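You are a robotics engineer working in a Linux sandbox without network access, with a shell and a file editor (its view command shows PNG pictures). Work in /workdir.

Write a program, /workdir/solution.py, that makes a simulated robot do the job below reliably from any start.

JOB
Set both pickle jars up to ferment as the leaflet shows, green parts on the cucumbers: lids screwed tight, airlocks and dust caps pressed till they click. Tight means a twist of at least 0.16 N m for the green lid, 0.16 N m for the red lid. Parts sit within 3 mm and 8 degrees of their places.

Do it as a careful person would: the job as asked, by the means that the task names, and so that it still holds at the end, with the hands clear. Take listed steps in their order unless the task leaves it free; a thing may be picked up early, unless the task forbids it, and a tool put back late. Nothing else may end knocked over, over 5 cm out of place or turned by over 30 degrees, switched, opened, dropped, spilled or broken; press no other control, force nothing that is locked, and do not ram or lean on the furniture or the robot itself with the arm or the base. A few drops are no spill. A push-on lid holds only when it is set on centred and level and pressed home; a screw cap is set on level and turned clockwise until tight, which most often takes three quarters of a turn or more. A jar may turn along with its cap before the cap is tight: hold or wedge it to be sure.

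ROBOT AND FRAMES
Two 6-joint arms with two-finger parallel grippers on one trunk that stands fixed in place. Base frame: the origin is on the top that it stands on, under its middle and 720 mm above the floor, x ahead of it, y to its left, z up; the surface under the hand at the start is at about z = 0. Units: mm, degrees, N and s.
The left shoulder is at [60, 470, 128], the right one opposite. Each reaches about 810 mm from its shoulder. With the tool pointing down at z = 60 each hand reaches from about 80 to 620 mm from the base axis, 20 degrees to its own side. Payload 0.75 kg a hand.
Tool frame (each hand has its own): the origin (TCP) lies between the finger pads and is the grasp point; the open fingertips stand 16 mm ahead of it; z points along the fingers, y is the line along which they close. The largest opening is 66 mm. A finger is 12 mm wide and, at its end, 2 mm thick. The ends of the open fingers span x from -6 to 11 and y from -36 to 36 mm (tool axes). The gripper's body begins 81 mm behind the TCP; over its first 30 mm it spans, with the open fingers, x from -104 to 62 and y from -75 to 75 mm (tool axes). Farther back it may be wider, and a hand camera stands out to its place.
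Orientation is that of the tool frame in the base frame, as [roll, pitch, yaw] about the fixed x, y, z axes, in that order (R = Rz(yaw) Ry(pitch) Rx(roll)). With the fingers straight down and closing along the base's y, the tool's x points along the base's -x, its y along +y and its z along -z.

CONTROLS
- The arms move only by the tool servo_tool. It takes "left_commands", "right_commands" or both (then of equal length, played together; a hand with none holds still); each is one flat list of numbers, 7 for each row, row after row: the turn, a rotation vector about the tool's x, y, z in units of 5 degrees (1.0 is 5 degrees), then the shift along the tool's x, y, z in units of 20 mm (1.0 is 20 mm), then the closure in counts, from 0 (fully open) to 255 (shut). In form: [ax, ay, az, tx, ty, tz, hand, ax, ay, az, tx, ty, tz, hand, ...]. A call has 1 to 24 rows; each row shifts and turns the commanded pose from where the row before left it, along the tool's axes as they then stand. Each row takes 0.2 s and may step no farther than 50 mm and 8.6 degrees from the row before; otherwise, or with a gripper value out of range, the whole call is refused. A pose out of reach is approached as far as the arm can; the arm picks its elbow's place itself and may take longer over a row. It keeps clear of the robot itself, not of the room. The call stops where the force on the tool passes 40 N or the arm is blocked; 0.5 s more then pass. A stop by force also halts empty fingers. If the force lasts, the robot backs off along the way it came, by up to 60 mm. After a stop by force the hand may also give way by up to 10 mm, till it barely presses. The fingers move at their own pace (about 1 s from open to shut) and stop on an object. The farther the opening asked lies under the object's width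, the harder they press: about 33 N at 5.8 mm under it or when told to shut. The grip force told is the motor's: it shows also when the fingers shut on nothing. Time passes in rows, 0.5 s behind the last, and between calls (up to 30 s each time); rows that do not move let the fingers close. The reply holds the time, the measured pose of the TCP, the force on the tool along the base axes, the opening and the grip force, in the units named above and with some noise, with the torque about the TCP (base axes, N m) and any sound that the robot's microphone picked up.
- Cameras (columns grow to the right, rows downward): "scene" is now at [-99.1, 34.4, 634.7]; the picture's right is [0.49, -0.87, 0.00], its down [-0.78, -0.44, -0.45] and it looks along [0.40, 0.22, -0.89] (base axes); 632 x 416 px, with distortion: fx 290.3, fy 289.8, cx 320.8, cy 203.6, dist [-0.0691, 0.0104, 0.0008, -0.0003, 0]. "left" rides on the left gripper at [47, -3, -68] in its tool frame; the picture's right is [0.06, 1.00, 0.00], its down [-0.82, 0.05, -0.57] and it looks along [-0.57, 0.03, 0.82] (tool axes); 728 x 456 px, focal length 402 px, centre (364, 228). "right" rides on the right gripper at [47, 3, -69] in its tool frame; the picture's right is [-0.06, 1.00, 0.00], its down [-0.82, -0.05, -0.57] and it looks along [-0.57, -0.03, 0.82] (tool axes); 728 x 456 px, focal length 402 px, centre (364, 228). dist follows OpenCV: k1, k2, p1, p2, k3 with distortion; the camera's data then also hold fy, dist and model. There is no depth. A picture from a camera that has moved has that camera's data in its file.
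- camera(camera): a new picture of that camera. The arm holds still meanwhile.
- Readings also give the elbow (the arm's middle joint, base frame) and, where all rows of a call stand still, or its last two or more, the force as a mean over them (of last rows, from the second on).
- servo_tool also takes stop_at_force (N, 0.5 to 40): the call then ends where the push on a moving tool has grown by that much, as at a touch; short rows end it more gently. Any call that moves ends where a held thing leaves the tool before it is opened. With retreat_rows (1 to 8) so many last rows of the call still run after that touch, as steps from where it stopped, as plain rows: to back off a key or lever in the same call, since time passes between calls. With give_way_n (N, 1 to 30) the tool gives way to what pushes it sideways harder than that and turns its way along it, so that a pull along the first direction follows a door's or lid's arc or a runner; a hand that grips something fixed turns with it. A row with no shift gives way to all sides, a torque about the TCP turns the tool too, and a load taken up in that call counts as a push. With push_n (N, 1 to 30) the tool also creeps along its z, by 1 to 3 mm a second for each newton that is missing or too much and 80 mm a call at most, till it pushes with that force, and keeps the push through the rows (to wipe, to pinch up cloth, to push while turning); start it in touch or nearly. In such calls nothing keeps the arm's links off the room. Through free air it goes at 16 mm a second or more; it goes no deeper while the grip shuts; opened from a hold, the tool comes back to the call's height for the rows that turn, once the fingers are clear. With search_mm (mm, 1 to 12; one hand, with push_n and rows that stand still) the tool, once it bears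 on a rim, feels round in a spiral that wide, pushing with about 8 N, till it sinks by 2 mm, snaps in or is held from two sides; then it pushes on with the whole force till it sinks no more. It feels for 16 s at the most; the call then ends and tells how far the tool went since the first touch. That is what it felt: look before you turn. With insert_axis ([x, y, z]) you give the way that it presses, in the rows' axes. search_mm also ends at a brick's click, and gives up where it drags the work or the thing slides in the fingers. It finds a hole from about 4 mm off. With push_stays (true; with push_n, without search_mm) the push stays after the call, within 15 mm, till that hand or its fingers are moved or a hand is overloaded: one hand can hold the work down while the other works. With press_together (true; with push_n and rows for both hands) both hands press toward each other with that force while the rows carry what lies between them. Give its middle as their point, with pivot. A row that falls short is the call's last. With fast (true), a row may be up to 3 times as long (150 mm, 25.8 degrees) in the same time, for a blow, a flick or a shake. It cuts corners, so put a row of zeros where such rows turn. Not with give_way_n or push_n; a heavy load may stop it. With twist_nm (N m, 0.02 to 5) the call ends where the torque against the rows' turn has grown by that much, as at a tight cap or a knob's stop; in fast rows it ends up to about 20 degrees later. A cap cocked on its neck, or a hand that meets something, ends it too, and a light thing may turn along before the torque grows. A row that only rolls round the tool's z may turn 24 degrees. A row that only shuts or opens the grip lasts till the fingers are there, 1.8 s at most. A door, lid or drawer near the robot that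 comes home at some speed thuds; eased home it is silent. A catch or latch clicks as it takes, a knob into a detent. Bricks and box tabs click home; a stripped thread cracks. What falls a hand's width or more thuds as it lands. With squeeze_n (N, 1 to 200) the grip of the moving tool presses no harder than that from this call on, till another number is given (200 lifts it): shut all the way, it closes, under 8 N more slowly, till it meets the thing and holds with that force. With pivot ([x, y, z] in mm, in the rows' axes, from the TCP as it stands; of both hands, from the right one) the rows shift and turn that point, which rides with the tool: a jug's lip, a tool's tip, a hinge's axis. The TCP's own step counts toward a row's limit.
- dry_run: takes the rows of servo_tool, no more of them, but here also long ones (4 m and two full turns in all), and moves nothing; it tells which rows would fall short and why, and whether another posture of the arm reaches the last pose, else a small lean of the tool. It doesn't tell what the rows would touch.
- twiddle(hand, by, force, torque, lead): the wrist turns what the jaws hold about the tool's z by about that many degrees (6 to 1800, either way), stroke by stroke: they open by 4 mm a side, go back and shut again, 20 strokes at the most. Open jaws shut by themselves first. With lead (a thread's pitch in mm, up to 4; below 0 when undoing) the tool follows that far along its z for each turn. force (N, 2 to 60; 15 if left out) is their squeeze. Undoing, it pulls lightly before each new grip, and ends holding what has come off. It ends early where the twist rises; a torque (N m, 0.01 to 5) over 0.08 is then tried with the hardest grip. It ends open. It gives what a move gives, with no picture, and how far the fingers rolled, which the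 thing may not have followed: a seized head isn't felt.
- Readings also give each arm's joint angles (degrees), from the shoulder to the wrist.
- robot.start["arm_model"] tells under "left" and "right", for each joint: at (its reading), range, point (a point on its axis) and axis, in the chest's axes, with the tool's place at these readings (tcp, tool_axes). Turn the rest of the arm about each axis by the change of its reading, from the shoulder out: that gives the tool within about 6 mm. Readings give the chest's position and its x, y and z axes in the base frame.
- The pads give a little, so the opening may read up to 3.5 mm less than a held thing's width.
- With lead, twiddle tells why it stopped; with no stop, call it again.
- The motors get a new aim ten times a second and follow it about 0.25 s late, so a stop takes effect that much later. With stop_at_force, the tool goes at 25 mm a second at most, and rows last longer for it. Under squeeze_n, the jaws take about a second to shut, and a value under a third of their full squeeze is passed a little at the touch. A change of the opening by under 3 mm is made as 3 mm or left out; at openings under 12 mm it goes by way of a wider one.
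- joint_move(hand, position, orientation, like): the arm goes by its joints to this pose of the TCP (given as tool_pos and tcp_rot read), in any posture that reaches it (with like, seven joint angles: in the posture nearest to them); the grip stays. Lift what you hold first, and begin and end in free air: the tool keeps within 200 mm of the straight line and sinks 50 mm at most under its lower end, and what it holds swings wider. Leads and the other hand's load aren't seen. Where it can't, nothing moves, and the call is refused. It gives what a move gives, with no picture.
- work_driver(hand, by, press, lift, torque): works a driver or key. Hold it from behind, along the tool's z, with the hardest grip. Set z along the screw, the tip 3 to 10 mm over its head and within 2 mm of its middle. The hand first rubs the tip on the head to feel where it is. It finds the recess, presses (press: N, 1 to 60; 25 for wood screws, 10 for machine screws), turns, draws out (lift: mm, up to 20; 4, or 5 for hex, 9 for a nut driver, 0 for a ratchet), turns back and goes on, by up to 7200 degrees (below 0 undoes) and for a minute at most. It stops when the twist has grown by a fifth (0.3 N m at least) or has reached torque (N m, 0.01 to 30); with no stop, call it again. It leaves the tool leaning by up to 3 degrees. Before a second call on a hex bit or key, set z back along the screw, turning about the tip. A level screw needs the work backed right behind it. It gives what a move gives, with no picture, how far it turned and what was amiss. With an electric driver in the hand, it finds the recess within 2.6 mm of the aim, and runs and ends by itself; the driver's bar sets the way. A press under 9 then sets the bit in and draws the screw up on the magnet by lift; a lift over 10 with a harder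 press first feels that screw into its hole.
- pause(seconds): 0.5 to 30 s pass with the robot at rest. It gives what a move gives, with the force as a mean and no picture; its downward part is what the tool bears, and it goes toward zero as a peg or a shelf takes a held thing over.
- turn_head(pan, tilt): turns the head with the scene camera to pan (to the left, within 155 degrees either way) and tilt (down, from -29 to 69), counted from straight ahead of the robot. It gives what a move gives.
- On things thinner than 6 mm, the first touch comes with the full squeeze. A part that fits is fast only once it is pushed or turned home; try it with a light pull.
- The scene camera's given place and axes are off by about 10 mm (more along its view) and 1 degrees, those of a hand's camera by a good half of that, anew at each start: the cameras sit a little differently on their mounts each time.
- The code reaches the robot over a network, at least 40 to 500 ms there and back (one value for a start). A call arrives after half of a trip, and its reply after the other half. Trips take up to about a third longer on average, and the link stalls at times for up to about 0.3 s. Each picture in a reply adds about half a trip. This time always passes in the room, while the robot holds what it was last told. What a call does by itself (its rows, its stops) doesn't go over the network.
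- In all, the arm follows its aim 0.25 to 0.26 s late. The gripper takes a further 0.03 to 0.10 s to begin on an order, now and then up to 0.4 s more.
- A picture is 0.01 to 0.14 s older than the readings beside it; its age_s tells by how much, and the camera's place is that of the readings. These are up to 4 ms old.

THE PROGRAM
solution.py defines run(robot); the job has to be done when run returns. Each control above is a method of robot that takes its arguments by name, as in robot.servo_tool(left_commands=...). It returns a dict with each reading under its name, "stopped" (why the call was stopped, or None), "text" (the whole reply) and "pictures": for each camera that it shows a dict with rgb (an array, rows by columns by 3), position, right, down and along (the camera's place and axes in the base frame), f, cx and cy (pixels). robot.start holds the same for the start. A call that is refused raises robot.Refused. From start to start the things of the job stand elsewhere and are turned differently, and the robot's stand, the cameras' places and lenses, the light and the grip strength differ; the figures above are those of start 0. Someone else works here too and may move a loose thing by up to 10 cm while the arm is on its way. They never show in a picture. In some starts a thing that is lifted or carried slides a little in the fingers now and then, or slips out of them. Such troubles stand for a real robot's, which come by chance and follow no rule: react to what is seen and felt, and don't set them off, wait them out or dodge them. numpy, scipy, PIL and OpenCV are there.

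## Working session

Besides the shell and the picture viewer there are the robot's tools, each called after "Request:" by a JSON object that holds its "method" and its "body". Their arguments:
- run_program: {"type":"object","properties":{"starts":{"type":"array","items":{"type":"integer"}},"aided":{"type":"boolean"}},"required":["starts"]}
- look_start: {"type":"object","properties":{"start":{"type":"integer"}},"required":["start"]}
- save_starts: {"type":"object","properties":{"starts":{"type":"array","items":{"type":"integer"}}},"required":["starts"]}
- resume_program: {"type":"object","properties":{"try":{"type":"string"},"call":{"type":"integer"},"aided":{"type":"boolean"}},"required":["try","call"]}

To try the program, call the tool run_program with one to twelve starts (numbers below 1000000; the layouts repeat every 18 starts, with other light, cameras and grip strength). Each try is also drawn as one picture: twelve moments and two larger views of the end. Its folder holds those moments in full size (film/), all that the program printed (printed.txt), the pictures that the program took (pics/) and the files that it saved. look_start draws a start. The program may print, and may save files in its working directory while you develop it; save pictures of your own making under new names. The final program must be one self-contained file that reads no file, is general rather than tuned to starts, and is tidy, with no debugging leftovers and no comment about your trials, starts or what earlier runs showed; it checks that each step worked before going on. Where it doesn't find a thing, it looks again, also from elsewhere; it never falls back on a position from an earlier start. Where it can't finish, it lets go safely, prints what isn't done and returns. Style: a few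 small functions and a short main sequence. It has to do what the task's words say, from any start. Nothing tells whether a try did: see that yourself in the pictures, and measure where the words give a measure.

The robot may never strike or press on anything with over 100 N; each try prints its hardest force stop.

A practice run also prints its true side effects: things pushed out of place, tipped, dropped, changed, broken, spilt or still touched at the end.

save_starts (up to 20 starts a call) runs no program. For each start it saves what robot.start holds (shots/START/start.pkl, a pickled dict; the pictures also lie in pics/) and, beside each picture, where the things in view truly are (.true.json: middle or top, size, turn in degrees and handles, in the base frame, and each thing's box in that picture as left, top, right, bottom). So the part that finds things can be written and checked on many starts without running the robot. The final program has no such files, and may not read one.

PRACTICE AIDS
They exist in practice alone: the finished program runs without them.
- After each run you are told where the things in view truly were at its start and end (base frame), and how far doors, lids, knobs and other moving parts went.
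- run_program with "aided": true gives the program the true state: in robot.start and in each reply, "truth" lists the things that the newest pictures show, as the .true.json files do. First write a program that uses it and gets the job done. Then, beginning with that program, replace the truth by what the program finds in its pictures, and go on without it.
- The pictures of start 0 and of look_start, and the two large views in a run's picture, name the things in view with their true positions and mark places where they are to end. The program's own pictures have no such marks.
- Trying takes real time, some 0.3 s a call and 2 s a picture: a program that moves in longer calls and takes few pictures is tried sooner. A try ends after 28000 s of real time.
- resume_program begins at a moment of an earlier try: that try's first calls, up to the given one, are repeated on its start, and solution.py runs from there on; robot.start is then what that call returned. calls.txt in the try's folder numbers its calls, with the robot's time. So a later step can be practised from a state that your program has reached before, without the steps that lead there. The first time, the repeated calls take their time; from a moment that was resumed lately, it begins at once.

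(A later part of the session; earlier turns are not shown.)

```bash
cd /workdir && sed -n 1,420p dev/core.py
```

```text
"""Sets both pickle jars up to ferment: jars into the stand, then weights, lids, airlocks, floats and dust caps.

The left arm does all the work. Its readings are some millimetres off, so it first calibrates its joints and its
camera on the stand. Things are found and measured by laying their known edges on those in the pictures. Each part is
looked at before it is gripped, in the fingers and on its place; after a mishap everything is looked for afresh.
"""
from collections import namedtuple
from contextlib import suppress

import cv2
import numpy as np
from numpy.linalg import inv, norm
from scipy.spatial.transform import Rotation

# ---------------------------------------------------------------- geometry (mm, degrees, 4 x 4 poses)

def frame(shift=(0, 0, 0), turn=(0, 0, 0)):
    pose = np.eye(4)
    pose[:3, :3] = cv2.Rodrigues(np.radians(np.array(turn, float)))[0]
    pose[:3, 3] = shift
    return pose


def nudge(x):
    return frame(x[:3], x[3:6])


def wrap(angle, period=360):
    return (angle + period / 2) % period - period / 2


def from_axes(origin, axes):
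    return frame(origin, Rotation.from_matrix(np.transpose(axes)).as_rotvec(degrees=True))


def turn_of(pose):
    return Rotation.from_matrix(pose[:3, :3]).as_rotvec(degrees=True)


def gap(goal, pose):
    """The shift and turn, along the base axes, that lead from pose to goal."""
    return np.r_[goal[:3, 3] - pose[:3, 3], turn_of(goal @ inv(pose))]


def carry(pose, points):
    return np.asarray(points) @ pose[:3, :3].T + pose[:3, 3]


def raised(pose, height):
    return frame((0, 0, height)) @ pose


def tilt_of(pose):
    """Degrees between a pose's z and straight up."""
    return np.degrees(np.arccos(np.clip(pose[2, 2], -1, 1)))


def heading_of(tool):
    return np.degrees(np.arctan2(-tool[0, 1], tool[1, 1]))


def pointing(at, heading, lean=0, roll=0):
    """The tool at a point, fingers down and leaning toward the heading that its camera looks along."""
    return frame(at, (0, 0, heading)) @ frame(turn=(0, 180 - lean, 0)) @ frame(turn=(roll, 0, 0))


# ---------------------------------------------------------------- shapes: an edge is a point, a tangent and a side

NEAR, FAR = 1, -1       # an edge that shows only on the side toward the eye, or away from it

def line(a, b, count):
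    along = np.subtract(b, a)
    points = a + np.linspace(0.05, 0.95, count)[:, None] * along
    return np.c_[points, np.tile(along / norm(along), (count, 1)), np.zeros(count)]


def rim(z, half, corner=None, count=60, side=0, y=0):
    """A level rectangle with round corners; without a corner radius, a circle."""
    half = np.broadcast_to(half, 2)
    corner = half[0] if corner is None else corner
    angle = np.radians(np.arange(0.5, 361))
    outward = np.c_[np.cos(angle), np.sin(angle)]
    path = np.sign(outward) * (half - corner) + corner * outward
    length = np.r_[0, np.cumsum(norm(np.diff(path, axis=0), axis=1))]
    at = (np.arange(count) + 0.5) * length[-1] / count
    x1, y1, x2, y2 = (np.interp(at + ahead, length, path[:, k]) for ahead in (0, 0.01) for k in (0, 1))
    step, flat = np.hypot(x2 - x1, y2 - y1), np.zeros(count)
    return np.c_[x1, y1 + y, flat + z, (x2 - x1) / step, (y2 - y1) / step, flat, flat + side]


BOARD_TOP, BOARD_HALF, STAND_TOP, STAND_HALF, POCKET_Y = 12, (110, 355), 30, (46, 100), 55
TIGHT = 0.16
# The parts in the leaflet's order: the width and height at which the fingertips take one; the base it goes onto;
# the heights on that base of the rim, of the part's seat, and of its home once screwed or pressed;
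# the height and radius of a face that shows its colour.
Spec = namedtuple("Spec", "width grip base entry seat home face")
PARTS = dict(jar=Spec(58, 69, "stand", 30, 10, 10, (81, 20)),
             weight=Spec(13, 13, "jar", 105.5, 80.5, 80.5, (11, 17)),
             lid=Spec(58, 3.5, "jar", 105.5, 97.5, 92, (17, 26)),
             airlock=Spec(33, 57, "lid", 23, 14.5, 13.5, (70, 3)),
             float=Spec(21, 22, "airlock", 78, 38, 38, (34, 8)),
             cap=Spec(40, 2.5, "airlock", 78, 71, 70, (11.4, 17)))
# Shares of red, green and blue in a face's colour, beyond those in the board's.
SHADES = {"green": (-0.12, 0.13, -0.01), "red": (0.13, -0.1, -0.03), "white": (-0.04, -0.01, 0.05),
          "green jar": (0, 0.07, -0.07), "red jar": (0.04, -0.09, 0.05)}
SEARCH_ORDER = ["jar", "cap", "lid", "weight", "airlock", "float"]
TIP = np.array([2.7, 0, 15.3])      # between the fingertips, in the tool's frame
LOW_PARTS = BOARD_TOP + 35          # the hand keeps above this height, wherever the small parts may be
ARM_FOOT, SOCKET = (80, 190), (13, BOARD_TOP + 11)      # radius and top; the airlocks stand in sockets at first
LEANS = (0, 10, -10, 17, -17, 25, -25, 33, 42)                  # of the hand against the axis of a part that stands
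FALLEN_LEANS = (-33, -45, -52, -60, -75, -90, 33, 52, 60, 75, 135, 140)    # ... and of one that lies or is upside down
EDGES = dict(
    board=np.r_[rim(0, BOARD_HALF, 0.1, 260)],
    stand=np.r_[rim(STAND_TOP, STAND_HALF, 0.1, 120), rim(0, STAND_HALF, 0.1, 60, NEAR),
                rim(STAND_TOP, 30.45, 0.1, y=POCKET_Y), rim(STAND_TOP, 30.45, 0.1, y=-POCKET_Y)],
    jar=np.r_[rim(105.5, 25.6), rim(105.5, 22.5), rim(80.5, 26.2, 10.4, 80), rim(63.8, 29.2, 13, 80, NEAR),
              rim(49.9, 29.2, 13, 80, NEAR)],
    weight=np.r_[rim(11, 18.5), rim(9.6, 20.05), rim(1, 20, side=NEAR), rim(23, 6.35, count=24)],
    lid=np.r_[rim(17, 29.2, count=90), rim(23.8, 10, count=40, side=FAR), rim(17, 9.9, count=40, side=NEAR),
              rim(0, 29.2, side=NEAR)],
    airlock=np.r_[rim(78, 17.1), rim(78, 14), rim(31.5, 17.15, side=NEAR), rim(27.5, 17.1, side=NEAR)],
    float=np.r_[rim(33.6, 10.9, side=FAR), rim(0.1, 10.9, count=40, side=NEAR)],
    cap=np.r_[rim(11.4, 20.3, count=80), rim(0.3, 20.4, side=NEAR)])
# Cylinders (radius, foot, top): those whose sides show as edges, and those that a part fills.
WALLS = dict(airlock=[(17.05, 32, 78)], float=[(10.9, 1, 33)])
BULK = dict(board=[], stand=[(56, 0, STAND_TOP, y) for y in (-65, 0, 65)], jar=[(35, 0, 89), (25.5, 89, 105.5)],
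            weight=[(20, 0, 11), (7, 11, 23)], lid=[(29.3, 0, 17), (10, 17, 23)], float=[(10.9, 0, 34)],
            airlock=[(4.5, 0, 28), (8.3, 11, 14), (17.1, 28, 78)], cap=[(20.4, 0, 11.4)])
# The tilts at which a part can come to rest.
TILTS = dict(jar=[0], weight=[0], lid=[0, 180], airlock=[0, 66, 90, 180], float=[0, 90, 180], cap=[0, 180])
SPOT = np.array([0, 0, 14])         # where a part that lies on its side shows its colour
MOUTHS = dict(lid=26.5, airlock=3, float=7.2, cap=17.3)     # radius of the opening in a part's underside
# One finger's outline as the hand camera sees it: tool x, distance from its pad's plane, tool z.
FINGER_EDGES = [((6.2, -0.06, 14.63), (-1.8, -0.12, 14.45), 12), ((-2.63, 0.16, 12), (-19.66, 4.95, -35), 30),
                ((8.35, 2.96, 13), (13.44, 13.74, -12), 30)]
FINGER_SHADOW = [(-23.3, 6, -45), (-1.8, 0, 14.5), (7.9, 0, 14.7), (8, 2.3, 14.7), (16.7, 21, -29), (18, 110, -29),
                 (-23.3, 110, -45)]


def finger_points(points, side, opening):
    return (np.array(points) + (0, opening / 2, 0)) * (1, side, 1)


def finger_edges(opening):
    return np.concatenate([line(*finger_points((a, b), side, opening), count)
                           for a, b, count in FINGER_EDGES for side in (-1, 1)])


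def blocked(points, eye, cylinder, margin):
    """Which of the points an upright cylinder at the origin hides from the eye."""
    radius, foot, top, y = (*cylinder, 0)[:4]
    ray, points = eye - points, points - (0, y, 0)
    ends = (np.array([[foot - margin], [top + margin]]) - points[:, 2]) / (ray[:, 2] + 1e-9)
    first, last = np.maximum(ends.min(0), 0), np.minimum(ends.max(0), 1)
    nearest = np.clip(-(points[:, :2] * ray[:, :2]).sum(1) / ((ray[:, :2] ** 2).sum(1) + 1e-9), first, last)
    return (first < last) & (norm(points[:, :2] + nearest[:, None] * ray[:, :2], axis=1) < radius + margin)


class Thing:
    def __init__(self, kind, colour=""):
        self.kind, self.colour, self.name, self.pose = kind, colour, f"{colour} {kind}".strip(), None

    @property
    def top(self):
        return max((size[2] for size in BULK[self.kind]), default=0)

    @property
    def radius(self):
        return max(size[0] for size in BULK[self.kind])

    @property
    def middle(self):
        return carry(self.pose, (0, 0, self.top / 2))

    def rest(self, tilt):
        """Its pose on the ground at this tilt, with its spot over the origin."""
        pose = frame(turn=(0, tilt, 0)) @ frame(-SPOT)
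        return raised(pose, -min(carry(pose, (radius, 0, z))[2] for radius, *ends in BULK[self.kind] for z in ends))

    def moved(self, changes, pose):
        """A pose of it after changes about its middle, along the base axes."""
        middle = frame(carry(pose, (0, 0, self.top / 2)))
        return middle @ changes @ inv(middle) @ pose

    def nearby(self, half, step, z=0, turn=0):
        """Poses on a grid around its own."""
        changes = grid(span(half, step), span(half, step), span(z, 1.5), span(turn, max(turn / 2, 1)))
        return self.moved(np.array([frame(shift, (0, 0, angle)) for *shift, angle in changes]), self.pose)

    def propped(self):
        """Poses that it may have with one edge on something else."""
        changes = grid(span(24, 8), span(24, 8), span(4, 2), span(4, 2), range(0, 12, 3))
        return self.moved(np.array([frame(shift, (x, y, 0)) for x, y, *shift in changes]), self.pose)

    def columns(self):
        """Upright cylinders that it stays within: x, y, radius, top."""
        slant = norm(self.pose[:2, 2])
        return [(x, y, radius, z + slant * radius)
                for radius, foot, top, side in ((*size, 0)[:4] for size in BULK[self.kind])
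                for x, y, z in carry(self.pose, [(0, side, foot), (0, side, top)])]

    def edges(self, eye, others=(), pose=None):
        """Its edges that can be seen from the eye, in its own frame."""
        pose = self.pose if pose is None else pose
        own_eye = carry(inv(pose), eye)
        edges, walls = EDGES[self.kind], WALLS.get(self.kind, ())
        solids = BULK[self.kind][1:] if self.kind in ("weight", "lid") else ()
        if own_eye[2] < self.top and self.kind in MOUTHS:
            walls = solids = BULK[self.kind]
            rims = [(0, MOUTHS[self.kind])] + [(z, radius) for radius, *ends in solids for z in ends]
            edges = np.concatenate([rim(z, radius, count=int(2.5 * radius)) for z, radius in rims])
        facing = np.cross(own_eye - edges[:, :3], edges[:, 3:6])[:, 2]
        edges = edges[(edges[:, 6] == 0) | (edges[:, 6] * (facing - 0.05 * abs(own_eye[2])) > 0)]
        for radius, foot, top in walls:
            for side in (-1, 1) if norm(own_eye[:2]) > 1.3 * radius else ():
                angle = np.arctan2(own_eye[1], own_eye[0]) + side * np.arccos(radius / norm(own_eye[:2]))
                x, y = radius * np.cos(angle), radius * np.sin(angle)
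                edges = np.r_[edges, line((x, y, foot), (x, y, top), int(min(16, (top - foot) / 2)))]
        for cylinder in solids:
            edges = edges[~blocked(edges[:, :3], own_eye, cylinder, -0.4)]
        for other in others:
            for cylinder in BULK[other.kind] if other not in (self, None) else ():
                points = carry(inv(other.pose) @ pose, edges[:, :3])
                edges = edges[~blocked(points, carry(inv(other.pose), eye), cylinder, 1)]
        return edges


# ---------------------------------------------------------------- pictures

class Picture:
    def __init__(self, data):
        self.rgb = data["rgb"]
        self.image = cv2.GaussianBlur(self.rgb.astype(np.float32), (0, 0), 0.8)
        self.pose = from_axes(data["position"], [data["right"], data["down"], data["along"]])
        self.focal = np.array([data["f"], data.get("fy", data["f"])])
        self.centre = np.array([data["cx"], data["cy"]]) - 0.5
        self.radial = data.get("dist", (0, 0))[:2]
        self.free = np.zeros(self.rgb.shape[:2], np.uint8)
        self.free[2:-2, 2:-2] = 1

    def pixels(self, points):
        """Where points, given in the camera's frame, show."""
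        flat = np.clip(points[..., :2] / np.maximum(points[..., 2:], 1), -1.8, 1.8)
        square = (flat ** 2).sum(-1, keepdims=True)
        return self.centre + self.focal * flat * (1 + square * (self.radial[0] + square * self.radial[1]))

    def sample(self, image, pixels):
        maps = pixels.astype(np.float32).reshape(len(pixels), -1, 2)
        values = cv2.remap(image, maps, None, cv2.INTER_LINEAR)
        return values.reshape(pixels.shape[:-1] + image.shape[2:])

    def mask_fingers(self, mount, opening):
        for side in (-1, 1):
            points = carry(inv(mount), finger_points(FINGER_SHADOW, side, opening))
            corners = (self.centre + self.focal * points[:, :2] / points[:, 2:]).astype(np.int32)
            cv2.fillPoly(self.free, [corners], 0)
            cv2.polylines(self.free, [corners], True, 0, 9)

    def project(self, edges, view):
        """Pixels and picture normals of edges; view is their frame in the camera's."""
        at = self.pixels(carry(view, edges[:, :3]))
        along = self.pixels(carry(view, edges[:, :3] + 0.1 * edges[:, 3:6])) - at
        return at, along[:, ::-1] * (1, -1) / (norm(along, axis=1, keepdims=True) + 1e-9)

    def snap(self, edges, view, reach):
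        """The picture's edges within reach (pixels) of these: their pixels, normals and weights."""
        at, normal = self.project(edges, view)
        steps = np.arange(-reach - 1, reach + 1.1, 0.5)
        spots = at[:, None] + steps[:, None] * normal[:, None]
        along = 1.5 * normal[:, None, ::-1] * (1, -1)
        colour = sum(self.sample(self.image, spots + k * along) for k in (-1, 0, 1)) / 3
        slope = norm(colour[:, 2:] - colour[:, :-2], axis=2)
        before, here, after, steps = slope[:, :-2], slope[:, 1:-1], slope[:, 2:], steps[2:-2]
        merit = ((here > before) & (here >= after)) * np.minimum(here, 25) * np.exp(-1.4 * (steps / reach) ** 2)
        merit *= self.sample(self.free, spots[:, 2:-2])
        best = np.arange(len(at)), merit.argmax(1)
        shift = steps[best[1]] + 0.25 * (before - after)[best] / np.minimum((before - 2 * here + after)[best], -1e-6)
        weight = np.clip((here[best] - 2.5) / 7, 0, 1) * (merit[best] > 0) * self.sample(self.free, at)
        return at + shift[:, None] * normal, normal, weight

    def support(self, edges, views, slack):
        """For each view, how well the picture shows an edge within slack (pixels) of each of these, 0 to 1."""
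        if not len(edges):
            return np.zeros((len(views), 0))
        smooth = cv2.GaussianBlur(self.image, (0, 0), 0.5 * slack)
        points = np.einsum("vij,nj->vni", views[:, :3], np.c_[edges[:, :3], np.ones(len(edges))])
        at = self.pixels(points)
        along = self.pixels(points + 0.1 * np.einsum("vij,nj->vni", views[:, :3, :3], edges[:, 3:6])) - at
        along *= slack / (norm(along, axis=2, keepdims=True) + 1e-9)
        across, along = (norm(self.sample(smooth, at + d) - self.sample(smooth, at - d), axis=2)
                         for d in (along[..., ::-1] * (1, -1), along))
        free = self.sample(cv2.erode(self.free, np.ones((2 * int(slack) + 3,) * 2)), at)
        return np.maximum(across - along, 0) / (across + 15) * free


def fit(sights, views_of, spread, reaches=(6, 4, 3, 2, 2), start=0):
    """Finds the numbers x, zero but for their spread, at which views_of(x) lays the edges of each
    (picture, edges) sight on the picture's own. Gives them and, for each sight, the share of edges that match."""
    spread = np.array(spread, float)
    x = np.zeros(len(spread)) + start
    used = [k for k, (_, edges) in enumerate(sights) if len(edges)]

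    def misses(numbers):
        views = views_of(numbers)
        return np.concatenate([((sights[k][0].pixels(carry(views[k], sights[k][1][:, :3])) - at) * normal).sum(1)
                               for k, (at, normal, _) in zip(used, snaps)])

    for reach in reaches if used else ():
        views = views_of(x)
        snaps = [sights[k][0].snap(sights[k][1], views[k], reach) for k in used]
        miss, step = misses(x), np.zeros(len(x))
        slopes = np.stack([(misses(x + 1e-3 * unit) - miss) / 1e-3 for unit in np.eye(len(x))], 1)
        for _ in range(5):
            weight = np.concatenate([snap[2] for snap in snaps]) / (1 + (4 * (miss + slopes @ step) / reach) ** 2) ** 2
            step = -np.linalg.solve(slopes.T @ (slopes * weight[:, None]) + np.diag(spread ** -2),
                                    slopes.T @ (weight * miss) + x / spread ** 2)
        x = x + step
    return x, [matched(picture, edges, view) for (picture, edges), view in zip(sights, views_of(x))]


def matched(picture, edges, view):
    if not len(edges):
        return 0
    at = picture.project(edges, view)[0]
    found, _, weight = picture.snap(edges, view, 2)
    return ((weight > 0.05) & (norm(found - at, axis=1) < 1)).sum() / max(picture.sample(picture.free, at).sum(), 25)


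def mouth_shows(part, pictures):
    """How well the opening in a part's underside shows in the pictures that face it, -0.5 to 0.5; 0 if none does."""
    views = [(picture, inv(picture.pose) @ part.pose) for picture in pictures]
    shares = [matched(picture, rim(0, MOUTHS[part.kind]), view) for picture, view in views
              if view[:3, 2] @ view[:3, 3] > 0.25 * norm(view[:3, 3]) and part.kind in MOUTHS]
    return max(shares, default=0.5) - 0.5


def best_of(pairs):
    """Of pairs of a rating and a thing, the one rated highest."""
    return max(pairs, key=lambda pair: pair[0])


def grid(*axes):
    return np.stack(np.meshgrid(*axes, indexing="ij"), -1).reshape(-1, len(axes))


def span(half, step):
    return np.arange(-half, half + step / 2, step)


class Plan:
    """Pictures laid flat on level planes above a grid of places, to search all of these at once."""

    def __init__(self, pictures, places):
        self.pictures, self.places, self.layers = pictures, places, {}
        self.step = norm(places[1, 0, :2] - places[0, 0, :2])

    def layer(self, z):
        """At this height over each place: how the edges run (two numbers), and the shares of red, green and blue."""
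        if z not in self.layers:
            total = 0
            for picture in self.pictures:
                points = carry(inv(picture.pose), self.places + (0, 0, z))
                pixels = picture.pixels(points)
                blur = 0.4 * self.step * picture.focal[0] / np.median(norm(points, axis=2))
                colour = picture.sample(cv2.GaussianBlur(picture.image, (0, 0), blur), pixels)
                free = cv2.erode(picture.sample(picture.free, pixels), np.ones((3, 3)))
                dx, dy = np.gradient(colour, axis=(0, 1))
                power = (dx * dx + dy * dy).sum(2) + 25
                total = total + free[..., None] * np.dstack([
                    (dy * dy - dx * dx).sum(2) / power, -2 * (dx * dy).sum(2) / power,
                    (colour + 5) / (colour + 5).sum(2, keepdims=True), np.ones_like(power)])
            self.layers[z] = (total[..., :5] / (total[..., 5:] + [0.5, 0.5, 1e-6, 1e-6, 1e-6])).astype(np.float32)
        return self.layers[z]

    def outline(self, edges, pose):
        """For each place, how well the pictures show these edges of a thing that has this pose there."""
        points, tangents = carry(pose, edges[:, :3]), edges[:, 3:6] @ pose[:2, :3].T
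        cells, levels = np.round(points[:, :2] / self.step).astype(int), 2 * np.round(points[:, 2] / 2)
        half, waves, score = abs(cells).max(0), (tangents @ (1, 1j)) ** 2 / (tangents ** 2).sum(), 0
        for z in set(levels):
            for k, wave in enumerate((waves.real, waves.imag)):
                kernel = np.zeros(2 * half + 1, np.float32)
                np.add.at(kernel, tuple((cells + half).T), wave * (levels == z))
                score = score + cv2.filter2D(self.layer(z)[..., k], -1, kernel, borderType=cv2.BORDER_CONSTANT)
        return score

    def best(self, thing, turns, weight=1, rest=np.eye(4)):
        """The likeliest pose of a thing that rests like this, and its score."""
        edges = thing.edges((0, 0, 2000), pose=rest)
        scores = np.array([self.outline(edges, frame(turn=(0, 0, turn)) @ rest) * weight for turn in turns])
        k, i, j = np.unravel_index(scores.argmax(), scores.shape)
        return frame(self.places[i, j], (0, 0, turns[k])) @ rest, scores.max()

    def likeness(self, z, radius, ground, shade):
        """For each place, how well a disc at this height differs from the ground's colour by the shade, 0 to 1."""
        size = 2 * int(radius / self.step) + 1
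        disc = cv2.getStructuringElement(cv2.MORPH_ELLIPSE, (size, size))
        shares = cv2.filter2D(self.layer(z)[..., 2:], -1, disc / disc.sum())
        seen = shares / (shares.sum(2, keepdims=True) + 1e-6) - ground
        return np.maximum(2 * seen @ shade / ((seen ** 2).sum(2) + norm(shade) ** 2), 0)


def patch(centre, half, step):
    x, y = span(half[0], step), span(half[1], step)
    return (centre + grid(x, y, [0])).reshape(len(x), len(y), 3)


# ---------------------------------------------------------------- the arm

class Failed(Exception):
    """A step that did not work."""


class Arm:
    """The left arm. Poses are true ones: the readings, corrected by what its camera has found out."""
    JOINTS = [0, 1, 3, 4, 5, 6]
    STIFFNESS = np.array([6, 6, 4.5, 2.2, 2.2, 1])              # N m for a degree of lag
    FRICTION = np.array([0.17, 0.45, 0.42, 0.18, 0.2, 0.25])    # degrees of lag at which a joint slips
    REACH = 596                                                 # from the shoulder to the wrist
```

```bash
cd /workdir && sed -n 420,850p dev/core.py
```

```text
    def __init__(self, robot):
        self.robot = robot
        model, chest = robot.start["arm_model"]["left"], np.array(robot.start["chest position"])
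        self.home, self.limits, points, axes = (np.array(model[key])[self.JOINTS]
                                                for key in ("at", "range", "point", "axis"))
        self.limits[4, 0] = 15                                  # keeps the wrist bent, and always the same way
        self.points, self.axes = points + chest, axes / norm(axes, axis=1, keepdims=True)
        self.home_tool = from_axes(model["tcp"] + chest, model["tool_axes"])
        self.shoulder, self.wrist = self.points[1], carry(inv(self.home_tool), self.points[4])
        self.offsets, self.closure, self.sounds = np.zeros(6), 0, ""
        self.read(robot.start)
        self.mount = self.read_mount = inv(self.chain(self.angles)[0]) @ Picture(robot.start["pictures"]["left"]).pose
        self.anchor()

    def chain(self, angles):
        """The tool's pose at these joint angles, and its change for a degree of each."""
        pose, points, axes = np.eye(4), [], []
        for point, axis, angle in zip(self.points, self.axes, angles - self.home):
            points.append(carry(pose, point))
            axes.append(pose[:3, :3] @ axis)
            pose = pose @ frame(point, axis * angle) @ frame(-point)
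        pose = pose @ self.home_tool
        return pose, np.c_[np.radians(np.cross(axes, pose[:3, 3] - points)), axes].T

    def solve(self, pose, angles):
        """Joint angles near the given ones that bring the tool to the pose."""
        for _ in range(60):
            now, slopes = self.chain(angles)
            step = np.linalg.lstsq(slopes, gap(pose, now), rcond=None)[0]
            angles = angles + step / max(1, abs(step).max() / 20)
            if abs(step).max() < 1e-3:
                return np.r_[angles[:5], wrap(angles[5])]
        raise Failed("a pose is out of reach")

    def read(self, reply):
        turn = Rotation.from_euler("xyz", reply["left_tcp_rot"], degrees=True).as_rotvec(degrees=True)
        self.angles = self.solve(frame(reply["left_tool_pos"], turn), np.array(reply["left_joint angles"])[self.JOINTS])
        self.opening, self.twist = reply["left_width"], reply["left_ft_torque"][2]
        self.push = reply.get("left_mean force", reply["left_ft_force"])[2]
        self.sounds += reply.get("heard", "")
        self.reply = reply  # DEBUG
        if "heard" in reply: log("      HEARD", reply["heard"])  # DEBUG

    def anchor(self):
        """Makes the commanded pose a known one; for free air."""
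        self.aim = self.angles + self.sag(self.angles)
        pose = self.chain(self.aim)[0]
        try:
            self.read(self.robot.joint_move(
                hand="left", position=pose[:3, 3].tolist(), like=np.insert(self.aim, 2, 0).tolist(),
                orientation=Rotation.from_matrix(pose[:3, :3]).as_euler("xyz", degrees=True).tolist()))
        except self.robot.Refused as refusal:  # DEBUG
            log("      ANCHOR REFUSED", refusal)  # DEBUG
            self.aim = self.angles  # DEBUG
        except self.robot.Refused:
            self.aim = self.angles

    @property
    def pose(self):
        return self.chain(self.angles + self.offsets)[0]

    @property
    def holds(self):
        return self.closure == 255 and self.opening > 3

    @property
    def clicked(self):
        return "snap" in self.sounds or "click" in self.sounds

    def angles_for(self, pose):
        return self.solve(pose, self.angles + self.offsets) - self.offsets

    def sag(self, angles):
        """Degrees by which each joint trails its aim under the arm's own weight."""
        reach = norm((carry(self.chain(angles)[0], self.wrist) - self.shoulder)[:2])
        return np.array([0, 0.6 - 0.0036 * reach, -0.5, 0, 0, 0])

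    def bearing(self, point):
        x, y = point[:2] - self.shoulder[:2]
        return np.degrees(np.arctan2(y, x))

    def headroom(self, pose):
        """How far the tool could rise from this pose; below zero where it is out of reach."""
        x, y, z = carry(pose, self.wrist) - self.shoulder
        room = self.REACH ** 2 - x * x - y * y
        return np.sqrt(room) - z if room > 0 else -self.REACH

    def reaches(self, pose):
        middles, halves = self.limits.mean(1), np.ptp(self.limits, axis=1) / 2
        return self.headroom(pose) > 0 and (abs(self.angles_for(pose) - middles) < halves - 6).all()

    def meets_itself(self, pose):
        """Whether the arm would meet the robot's body on its way down to this pose."""
        above = raised(pose, min(100, self.headroom(pose)))
        rows = self.rows([self.angles_for(above), self.angles_for(pose)], np.inf, np.inf)
        return "row 2: the arm would meet" in self.robot.dry_run(left_commands=np.ravel(rows).tolist())["text"]

    def rows(self, aims, pace, turn_pace=8.3):
        """Rows that take the commanded pose through those of these joint angles, on straight lines."""
        rows, poses = [], [self.chain(aim)[0] for aim in [self.aim, *aims]]
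        for start, end in zip(poses, poses[1:]):
            turn, shift = turn_of(inv(start) @ end), end[:3, 3] - start[:3, 3]
            count = int(max(norm(shift) / pace, norm(turn) / turn_pace)) + 1
            for k in range(count):
                step = shift @ (start @ frame(turn=turn * k / count))[:3, :3] / count
                rows.append([*turn / count / 5, *step / 20, self.closure])
        return rows

    def send(self, aims, pace=30, rest=0):
        """Moves through these aims, as far as the joints go, at pace mm a row, then stands still for so many rows."""
        aims = [np.clip(aim, *(self.limits + (3, -3)).T) for aim in aims]
        rows = self.rows(aims, pace) + [[0] * 6 + [self.closure]] * rest
        self.aim = [self.aim, *aims][-1]
        for first in range(0, len(rows), 24):
            reply = self.robot.servo_tool(left_commands=np.ravel(rows[first:first + 24]).tolist())
            self.read(reply)
            if reply["stopped"] or "out of reach" in reply["text"]:
                log("      STOP", reply["stopped"], reply["text"].split("time_s")[0][:400].replace("\n", " "), self.angles.round())  # DEBUG
                self.anchor()
                raise Failed(reply["stopped"] or "a pose is out of reach")

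    def move(self, goal, pace=30, rest=0, force=0):
        """Moves straight to a goal nearby, aiming past it by what friction and weight hold each joint back,
        and by what it takes to push straight down with that force."""
        wanted = self.angles_for(goal)
        way = np.sign(wanted - self.angles) * (abs(wanted - self.angles) > 0.05)
        lag = np.clip(self.aim - self.angles - self.sag(self.angles), -self.FRICTION - 0.2, self.FRICTION + 0.2)
        lag = np.where(way, way * (0.5 * np.maximum(way * lag, 0.6 * self.FRICTION) + 0.45 * self.FRICTION), lag)
        if force:
            torques = -force * np.degrees(self.chain(wanted)[1][2]) / 1000
            lag = torques / self.STIFFNESS + np.clip(torques, -self.FRICTION, self.FRICTION)
        before = self.angles  # DEBUG
        self.send([wanted + self.sag(wanted) + lag], pace, rest)
        lagfile(before, wanted, self.aim, self.angles, self.sag(wanted), [force, self.push, self.closure, rest, self.reply["time_s"]])  # DEBUG

    def settle(self, goal, within, tip=(0, 0, 0)):
        """Moves until the tip, a point in the tool's frame, is at its place and stays there."""
        steady = False
        for tries in range(12):
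            miss = gap(goal @ frame(tip), self.pose @ frame(tip))
            there = max(norm(miss[:2]), abs(miss[2]) / 2, norm(miss[3:]) - 0.4) < within * (1 + tries / 10)
            if there and steady:
                break
            if there:
                self.send([], rest=1)
            else:
                self.move(goal, 10)
            steady = there
        log("   settle", tries, miss.round(2))  # DEBUG

    def path(self, goal):
        """Joint angles and poses on the way to the goal by which the joints turn evenly."""
        start, end = self.angles + self.offsets, self.angles_for(goal) + self.offsets
        steps = np.linspace(start, end, int((abs(end - start) / [4, 4, 4, 7, 7, 7]).max()) + 2)
        return [(angles, self.chain(angles)[0]) for angles in steps]

    def travel(self, goal, level, pace=40):
        """Goes up to the level, as far as the arm reaches, across, and down to the goal."""
        aims = []
        for angles, pose in self.path(goal):
            angles = self.solve(raised(pose, min(max(level - pose[2, 3], 0), self.headroom(pose))), angles)
            aims.append(angles - self.offsets + self.sag(angles))
        self.send(aims, pace)
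        self.move(goal, pace)

    def grip(self, opening):
        self.closure = round(255 * (1 - min(opening, 66) / 66))
        self.send([], rest=2)

    def picture(self):
        reply = self.robot.camera(camera="left")
        self.sounds += reply.get("heard", "")
        picture = Picture(reply["pictures"]["left"])
        self.angles = picture.angles = self.solve(picture.pose @ inv(self.read_mount), self.angles)
        picture.pose = self.pose @ self.mount
        picture.mask_fingers(self.mount, self.opening)
        picture.truth = reply.get("truth")  # DEBUG
        return picture


# ---------------------------------------------------------------- looking

# Views of the stand that tell the joints' offsets apart: heading from the arm's bearing, lean, roll, camera height.
CALIBRATION_VIEWS = [(30, 0, 0, 320), (-50, 10, 8, 290), (-50, -12, -8, 260), (40, 15, -8, 250), (100, -10, 8, 280)]
# How far the calibration may move five joints, the camera's mount, the stand and the board, their height; each view.
CALIBRATION_SPREAD = [1, 1, 3, 3, 3] + [1, 1, 1, 0.5, 0.5, 0.5] + [20, 20, 3] * 2 + [0.5]
VIEW_SPREAD = [0.4, 0.4, 0.4, 0.07, 0.07, 0.07]
# Rounds of views of the board (place along it, heading from the arm's bearing), and the stances to try (height, lean).
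SURVEY_VIEWS = [[(-240, -10), (-240, 40), (0, 50), (240, 15), (240, 80)],
                [(120, -60), (0, 0), (-120, 45), (-320, 20), (320, -40), (120, 100)]]
SURVEY_STANCES = [(420, -10), (420, 5), (350, -10), (350, 5), (320, 15), (300, 25), (350, -25)]
CLOSE_STANCES = [(170, 25), (220, 25), (200, 10), (270, 25), (260, 0), (260, -20), (330, 0)]
WORK_AREA = (330, 100, BOARD_TOP), (300, 600)       # middle and half size of the table within the left arm's reach
HEAD_TURNS = [(25, 50), (5, 55), (45, 45), (25, 60)]
MATCH = 0.5                         # the share of a thing's edges that has to show
LIKELY, SURE = 0.19, 0.4            # ratings of a part's outline and colour together
FLAT = (2, 2, 0.3, 0.01, 0.01, 2)   # how far a fit may move a thing that stands on the board
LEVEL = (2, 2, 0.01, 0.01, 0.01, 2)
FREE = (2, 2, 2, 1, 1, 1)
HAND_BODY = np.r_[grid(np.linspace(-104, 62, 9), span(75, 25), [-81]), grid([66], span(24, 24), [-54]),
                  grid(span(45, 45), span(45, 45), [-130, -180, -230])]


class Bench:
    """What is known of the things, and the ways to find out more."""

    def __init__(self, robot):
        self.robot, self.arm = robot, Arm(robot)
        self.mishaps = Failed, robot.Refused, cv2.error, ValueError     # the last two: a fit with nothing to go by
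        self.board, self.stand = Thing("board"), Thing("stand")
        self.parts = [Thing(kind, colour) for kind in PARTS for colour in ("green", "red")]
        self.placed, self.held, self.in_hand, self.taken_at = [], None, None, None
        self.fixtures, self.wood = [(*self.arm.shoulder[:2], *ARM_FOOT)], None

    def viewpoint(self, point, height, heading, lean=0, roll=0):
        """The tool's pose at which its camera, that high above the point, sees it just over the fingers."""
        camera = pointing((0, 0, 0), heading, lean, roll) @ self.arm.mount
        ray = camera[:3, :3] @ (0, -0.3, 1)
        return frame(point + ray * height / ray[2] - camera[:3, 3]) @ camera @ inv(self.arm.mount)

    def find_stand(self, scene):
        """Finds the stand and the board under it in a picture of the scene camera."""
        middle, half = WORK_AREA
        for thing, half, step, turn in ((self.stand, half, 3, 4), (self.board, (450, 600), 5, 1.5)):
            thing.pose = Plan([scene], patch(middle, half, step)).best(thing, span(90, turn))[0]
            middle = thing.pose[:3, 3]
            match = self.measure(thing, [scene], thing.nearby(10, 2, turn=2), (3, 3, 0.01, 0.01, 0.01, 2))
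            if match < 0.4:
                raise Failed(f"the {thing.name} is not to be seen")

    def calibrate(self):
        """Finds the joints' offsets and the camera's mount from pictures of the stand, the board and the fingers."""
        arm, fixed, sights = self.arm, [self.stand, self.board], []
        guesses, pictures, x = [thing.pose for thing in fixed], [], np.zeros(18)

        def views_of(x):
            arm.offsets, arm.mount = np.r_[0, x[:5]], mount @ nudge(x[5:11])
            for thing, guess, (dx, dy, turn) in zip(fixed, guesses, x[11:17].reshape(2, 3)):
                thing.pose = guess @ frame((dx, dy, x[17]), (0, 0, turn))
            for picture, slack in zip(pictures, x[18:].reshape(-1, 6)):
                picture.pose = arm.chain(picture.angles + arm.offsets)[0] @ arm.mount @ nudge(slack)
            return [inv(arm.mount)] + [inv(picture.pose) @ thing.pose for picture in pictures for thing in fixed]

        for heading, lean, roll, height in CALIBRATION_VIEWS:
            middle = carry(self.stand.pose, (0, 0, STAND_TOP))
            arm.travel(self.viewpoint(middle, height, arm.bearing(middle) + heading, lean, roll), 0)
            if not pictures:
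                sights.append(self.find_fingers())
                mount = arm.mount
            pictures.append(arm.picture())
            new = [(pictures[-1], thing.edges(pictures[-1].pose[:3, 3], fixed)) for thing in fixed]
            x = np.r_[x, self.register(new, fixed, 8 if len(pictures) < 3 else 3)]
            sights += new
            x, matches = fit(sights, views_of, CALIBRATION_SPREAD + VIEW_SPREAD * len(pictures), (5, 8, 5, 3, 2), x)
            log("calib", x[:18].round(2), np.round(matches, 2))  # DEBUG
        log("slacks", abs(x[18:].reshape(-1, 6)).max(0).round(2))  # DEBUG
        if np.median(matches) < 0.5 or abs(x[18:]).max() > 1.5:
            raise Failed("the hand's camera could not be calibrated")
        return pictures

    def register(self, sights, things, wide):
        """The shift and turn of a picture's camera at which the things' edges fall on the picture's."""
        picture = sights[0][0]
        changes = grid(span(wide, 0.5), span(wide, 0.5), span(6, 1.5), span(10, 10))
        trials = np.array([frame((0, 0, z), turn) for *turn, z in changes])
        views = [inv(picture.pose) @ thing.pose for thing in things]
        score = sum(picture.support(edges[::4], inv(trials) @ view, 3).sum(1)
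                    for view, (_, edges) in zip(views, sights))
        best = trials[score.argmax()]
        x, _ = fit(sights, lambda x: [inv(best @ nudge(x)) @ view for view in views], [10] * 3 + [3] * 3, (8, 6, 4, 3))
        return gap(best @ nudge(x), np.eye(4))

    def find_fingers(self):
        """Finds where the camera sits on the hand."""
        arm, picture, edges = self.arm, self.arm.picture(), finger_edges(self.arm.opening)
        picture.free[2:-2, 2:-2] = 1
        trials = np.array([inv(arm.mount @ frame(shift)) for shift in grid(span(18, 1), span(18, 1), span(18, 3))])
        view = trials[picture.support(edges, trials, 5).mean(1).argmax()]
        x, match = fit([(picture, edges)], lambda x: [nudge(x) @ view], [4] * 3 + [1] * 3, (12, 8, 5, 3, 2))
        arm.mount = inv(nudge(x) @ view)
        log("mount", gap(inv(arm.read_mount) @ arm.mount, np.eye(4)).round(2), match)  # DEBUG
        return picture, edges

    def measure(self, thing, pictures, trials, spread, tries=1):
        """Corrects a thing's pose: the best of the trial poses, then a fit. Gives the share of its edges that match."""
        def sights(pose):
            return [(picture, thing.edges(picture.pose[:3, 3], [self.held], pose)) for picture in pictures]

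        def refined(pose):
            x, matches = fit(sights(pose), lambda x: [inv(picture.pose) @ thing.moved(nudge(x), pose)
                                                      for picture in pictures], spread)
            return max(matches), thing.moved(nudge(x), pose)

        score = sum(picture.support(edges, inv(picture.pose) @ trials, 2).sum(1)
                    for picture, edges in sights(thing.pose))
        before = thing.pose  # DEBUG
        match, thing.pose = best_of(map(refined, trials[np.argsort(-score)[:tries]]))
        log("   measure", thing.name, gap(thing.pose, before).round(2), np.round([match], 2))  # DEBUG
        return match

    def look(self, point, heading, stances):
        """A picture of the point from the first of the stances that the arm can take, in a list, or none."""
        for height, lean in stances:
            pose = self.viewpoint(point, height, self.arm.bearing(point) + heading, lean)
            if self.arm.reaches(pose) and self.clearance(raised(pose, -0.15 * height)) > 0:
                self.go(pose)
                return [self.arm.picture()]
        return []

    def survey(self, pictures=()):
        """Finds the stand and all loose parts; where one is missing, looks again from other sides."""
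        pictures = list(pictures)
        for views in SURVEY_VIEWS:
            for along, heading in views:
                pictures += self.look(carry(self.board.pose, (0, along, 0)), heading, SURVEY_STANCES)
            if self.find_parts(pictures):
                return

    def ground(self, points):
        """The height of the board or the table under these points."""
        on_board = (abs(carry(inv(self.board.pose), points)[..., :2]) < BOARD_HALF).all(-1)
        return self.board.pose[2, 3] - BOARD_TOP * ~on_board

    def plan(self, pictures, centre, half, step):
        places = patch(centre, half, step)
        places[..., 2] = self.ground(places)
        return Plan(pictures, places)

    def find_parts(self, pictures):
        """Finds the stand and the loose parts in these pictures. Tells whether all are there."""
        size = np.ptp(carry(self.board.pose, EDGES["board"][:, :3]), axis=0)[:2]
        plan, old = self.plan(pictures, self.board.pose[:3, 3], size / 2 + 110, 2), self.stand.pose
        if self.measure(self.stand, pictures, self.stand.nearby(4, 2, turn=2), FLAT) < MATCH:
            self.stand.pose = plan.best(self.stand, turn_of(old)[2] + span(45, 3))[0]
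            self.measure(self.stand, pictures, self.stand.nearby(4, 2, turn=2), FLAT)
        for part in self.placed:
            part.pose = self.stand.pose @ inv(old) @ part.pose
        on_board = plan.places[..., 2] > self.board.pose[2, 3] - 1
        self.wood = np.median(plan.layer(0)[on_board][:, 2:], axis=0)
        free = (abs(carry(inv(self.stand.pose), plan.places)[..., :2]) > np.add(STAND_HALF, 8)).any(2)
        free = free * np.where(on_board, 1, 0.6)
        loose = [part for kind in SEARCH_ORDER for part in self.parts if part.kind == kind and part not in self.placed]
        for part in loose:
            rating, pose = self.locate(part, plan, free, [0])
            if rating < SURE and part.kind in MOUTHS:
                rating, pose = self.locate(part, plan, free, TILTS[part.kind])
            part.pose = pose if rating > LIKELY else None
            for x, y, radius, _ in part.columns() if part.pose is not None else ():
                free *= norm(plan.places[..., :2] - (x, y), axis=2) > radius + 6
        for first, second in zip(loose, loose[1:]):
            if first.kind == second.kind in ("weight", "float"):
                first.pose, second.pose = sorted((first.pose, second.pose), key=lambda pose: (
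                    -np.inf if pose is None else -carry(inv(self.stand.pose), pose[:3, 3])[1]))
        return all(part.pose is not None for part in loose)

    def locate(self, part, plan, weight, tilts, close=False):
        """How well the plan shows the part at the likeliest of these tilts, and its pose there."""
        shade = SHADES.get(part.name, SHADES[part.colour if part.kind in ("lid", "airlock", "cap") else "white"])
        found = []
        for tilt in tilts:
            rest, lying = part.rest(tilt), tilt % 180 > 0
            face = (round(carry(rest, SPOT)[2]) + 2, 4) if lying else PARTS[part.kind].face
            likeness = plan.likeness(*face, self.wood, shade)
            turns = range(0, 360, 10) if lying else span(45, 6) if part.kind == "jar" else [0]
            pose, score = plan.best(part, turns, likeness * weight, rest)
            for turn in (0, 180) if lying else (0,):
                part.pose = part.moved(frame(turn=(0, 0, turn)), pose)
                match = self.measure(part, plan.pictures, part.nearby(2, 1, turn=4 * lying), FLAT)
                if close and match < 0.75:
                    flat = match, part.pose
                    propped = self.measure(part, plan.pictures, part.propped(), FREE, 5) - 0.15, part.pose
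                    match, part.pose = best_of((flat, propped))
                found.append((score * match * (match > MATCH) * (1 + mouth_shows(part, plan.pictures)), part.pose))
                log("FOUND", part.name, part.middle.round(1), part.pose[:3, 2].round(2), "mouth %.2f" % mouth_shows(part, plan.pictures), round(score, 2), round(match, 2))  # DEBUG
        return best_of(found)

    def examine(self, part):
        """Looks closely, from several sides, which way up a part is."""
        middle, before = part.middle, part.pose
        pictures = sum((self.look(middle, heading, CLOSE_STANCES) for heading in (-75, 0, 75)), [])
        if pictures:
            rating, pose = self.locate(part, self.plan(pictures, middle, (90, 90), 1), 1, TILTS[part.kind], close=True)
            part.pose = pose if rating > LIKELY else before
            for picture in pictures: show(self, picture, [part], "close")  # DEBUG

    def read_labels(self, pictures):
        """Turns the stand's frame so that the pocket with the green label lies along its y."""
        greener = 0
        for picture in pictures:
            view = inv(picture.pose) @ self.stand.pose
            side = np.sign(inv(view)[0, 3]) * STAND_HALF[0]
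            labels = [grid([side], span(20, 2) + y, span(6, 2) + STAND_TOP / 2) for y in (POCKET_Y, -POCKET_Y)]
            pixels = picture.pixels(carry(view, labels))
            if abs(inv(view)[0, 3]) > 2 * abs(side) and picture.sample(picture.free, pixels).all():
                red, green, _ = picture.sample(picture.image, pixels).mean(1).T
                greener += (green - red) @ (1, -1)
        log("labels", greener)  # DEBUG
        if abs(greener) < 20:
            raise Failed("the stand's labels are not to be seen")
        if greener < 0:
            self.stand.pose = self.stand.pose @ frame(turn=(0, 0, 180))

    def finger_tips(self):
        """Points on the outer corners of the fingers, in the tool's frame."""
        up = np.array([0, 12, 25, 45, 70])
        return np.concatenate([np.c_[x, side * (self.arm.opening / 2 + 2.2 + 0.43 * up), TIP[2] - up]
                               for x in (-2 - 0.36 * up, 8 + 0.22 * up) for side in (-1, 1)])

    def hand_points(self):
        """Points on the underside of the hand and on what it holds, in the tool's frame."""
        held = [carry(self.in_hand, rim(z, radius, count=12)[:, :3])
                for radius, *ends in (BULK[self.held.kind] if self.held else ()) for z in ends]
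        return np.concatenate([self.finger_tips(), HAND_BODY] + held)

    def obstacles(self, but=()):
        """Upright cylinders in the hand's way: x, y, radius, top."""
        things = [thing for thing in [self.stand] + self.parts if thing not in (self.held, *but)]
        return np.array(self.fixtures + [column for thing in things if thing.pose is not None
                                         for column in thing.columns()])

    def clearance(self, pose, but=()):
        """The room around the hand at this pose; none if it is too near the ground."""
        hand = carry(pose, np.r_[self.finger_tips(), HAND_BODY])
        if (hand[:, 2] - self.ground(hand) < 0.04 * norm(hand - carry(pose, TIP), axis=1) - 1.2).any():
            return 0
        points, (x, y, radius, top) = carry(pose, self.hand_points())[..., None], self.obstacles(but).T
        return np.maximum(np.hypot(points[:, 0] - x, points[:, 1] - y) - radius, points[:, 2] - top).min()

    def choose(self, options, rise, but=()):
        """Of (cost, pose) options, a cheap pose that leaves room around the hand and can be left upward."""
```

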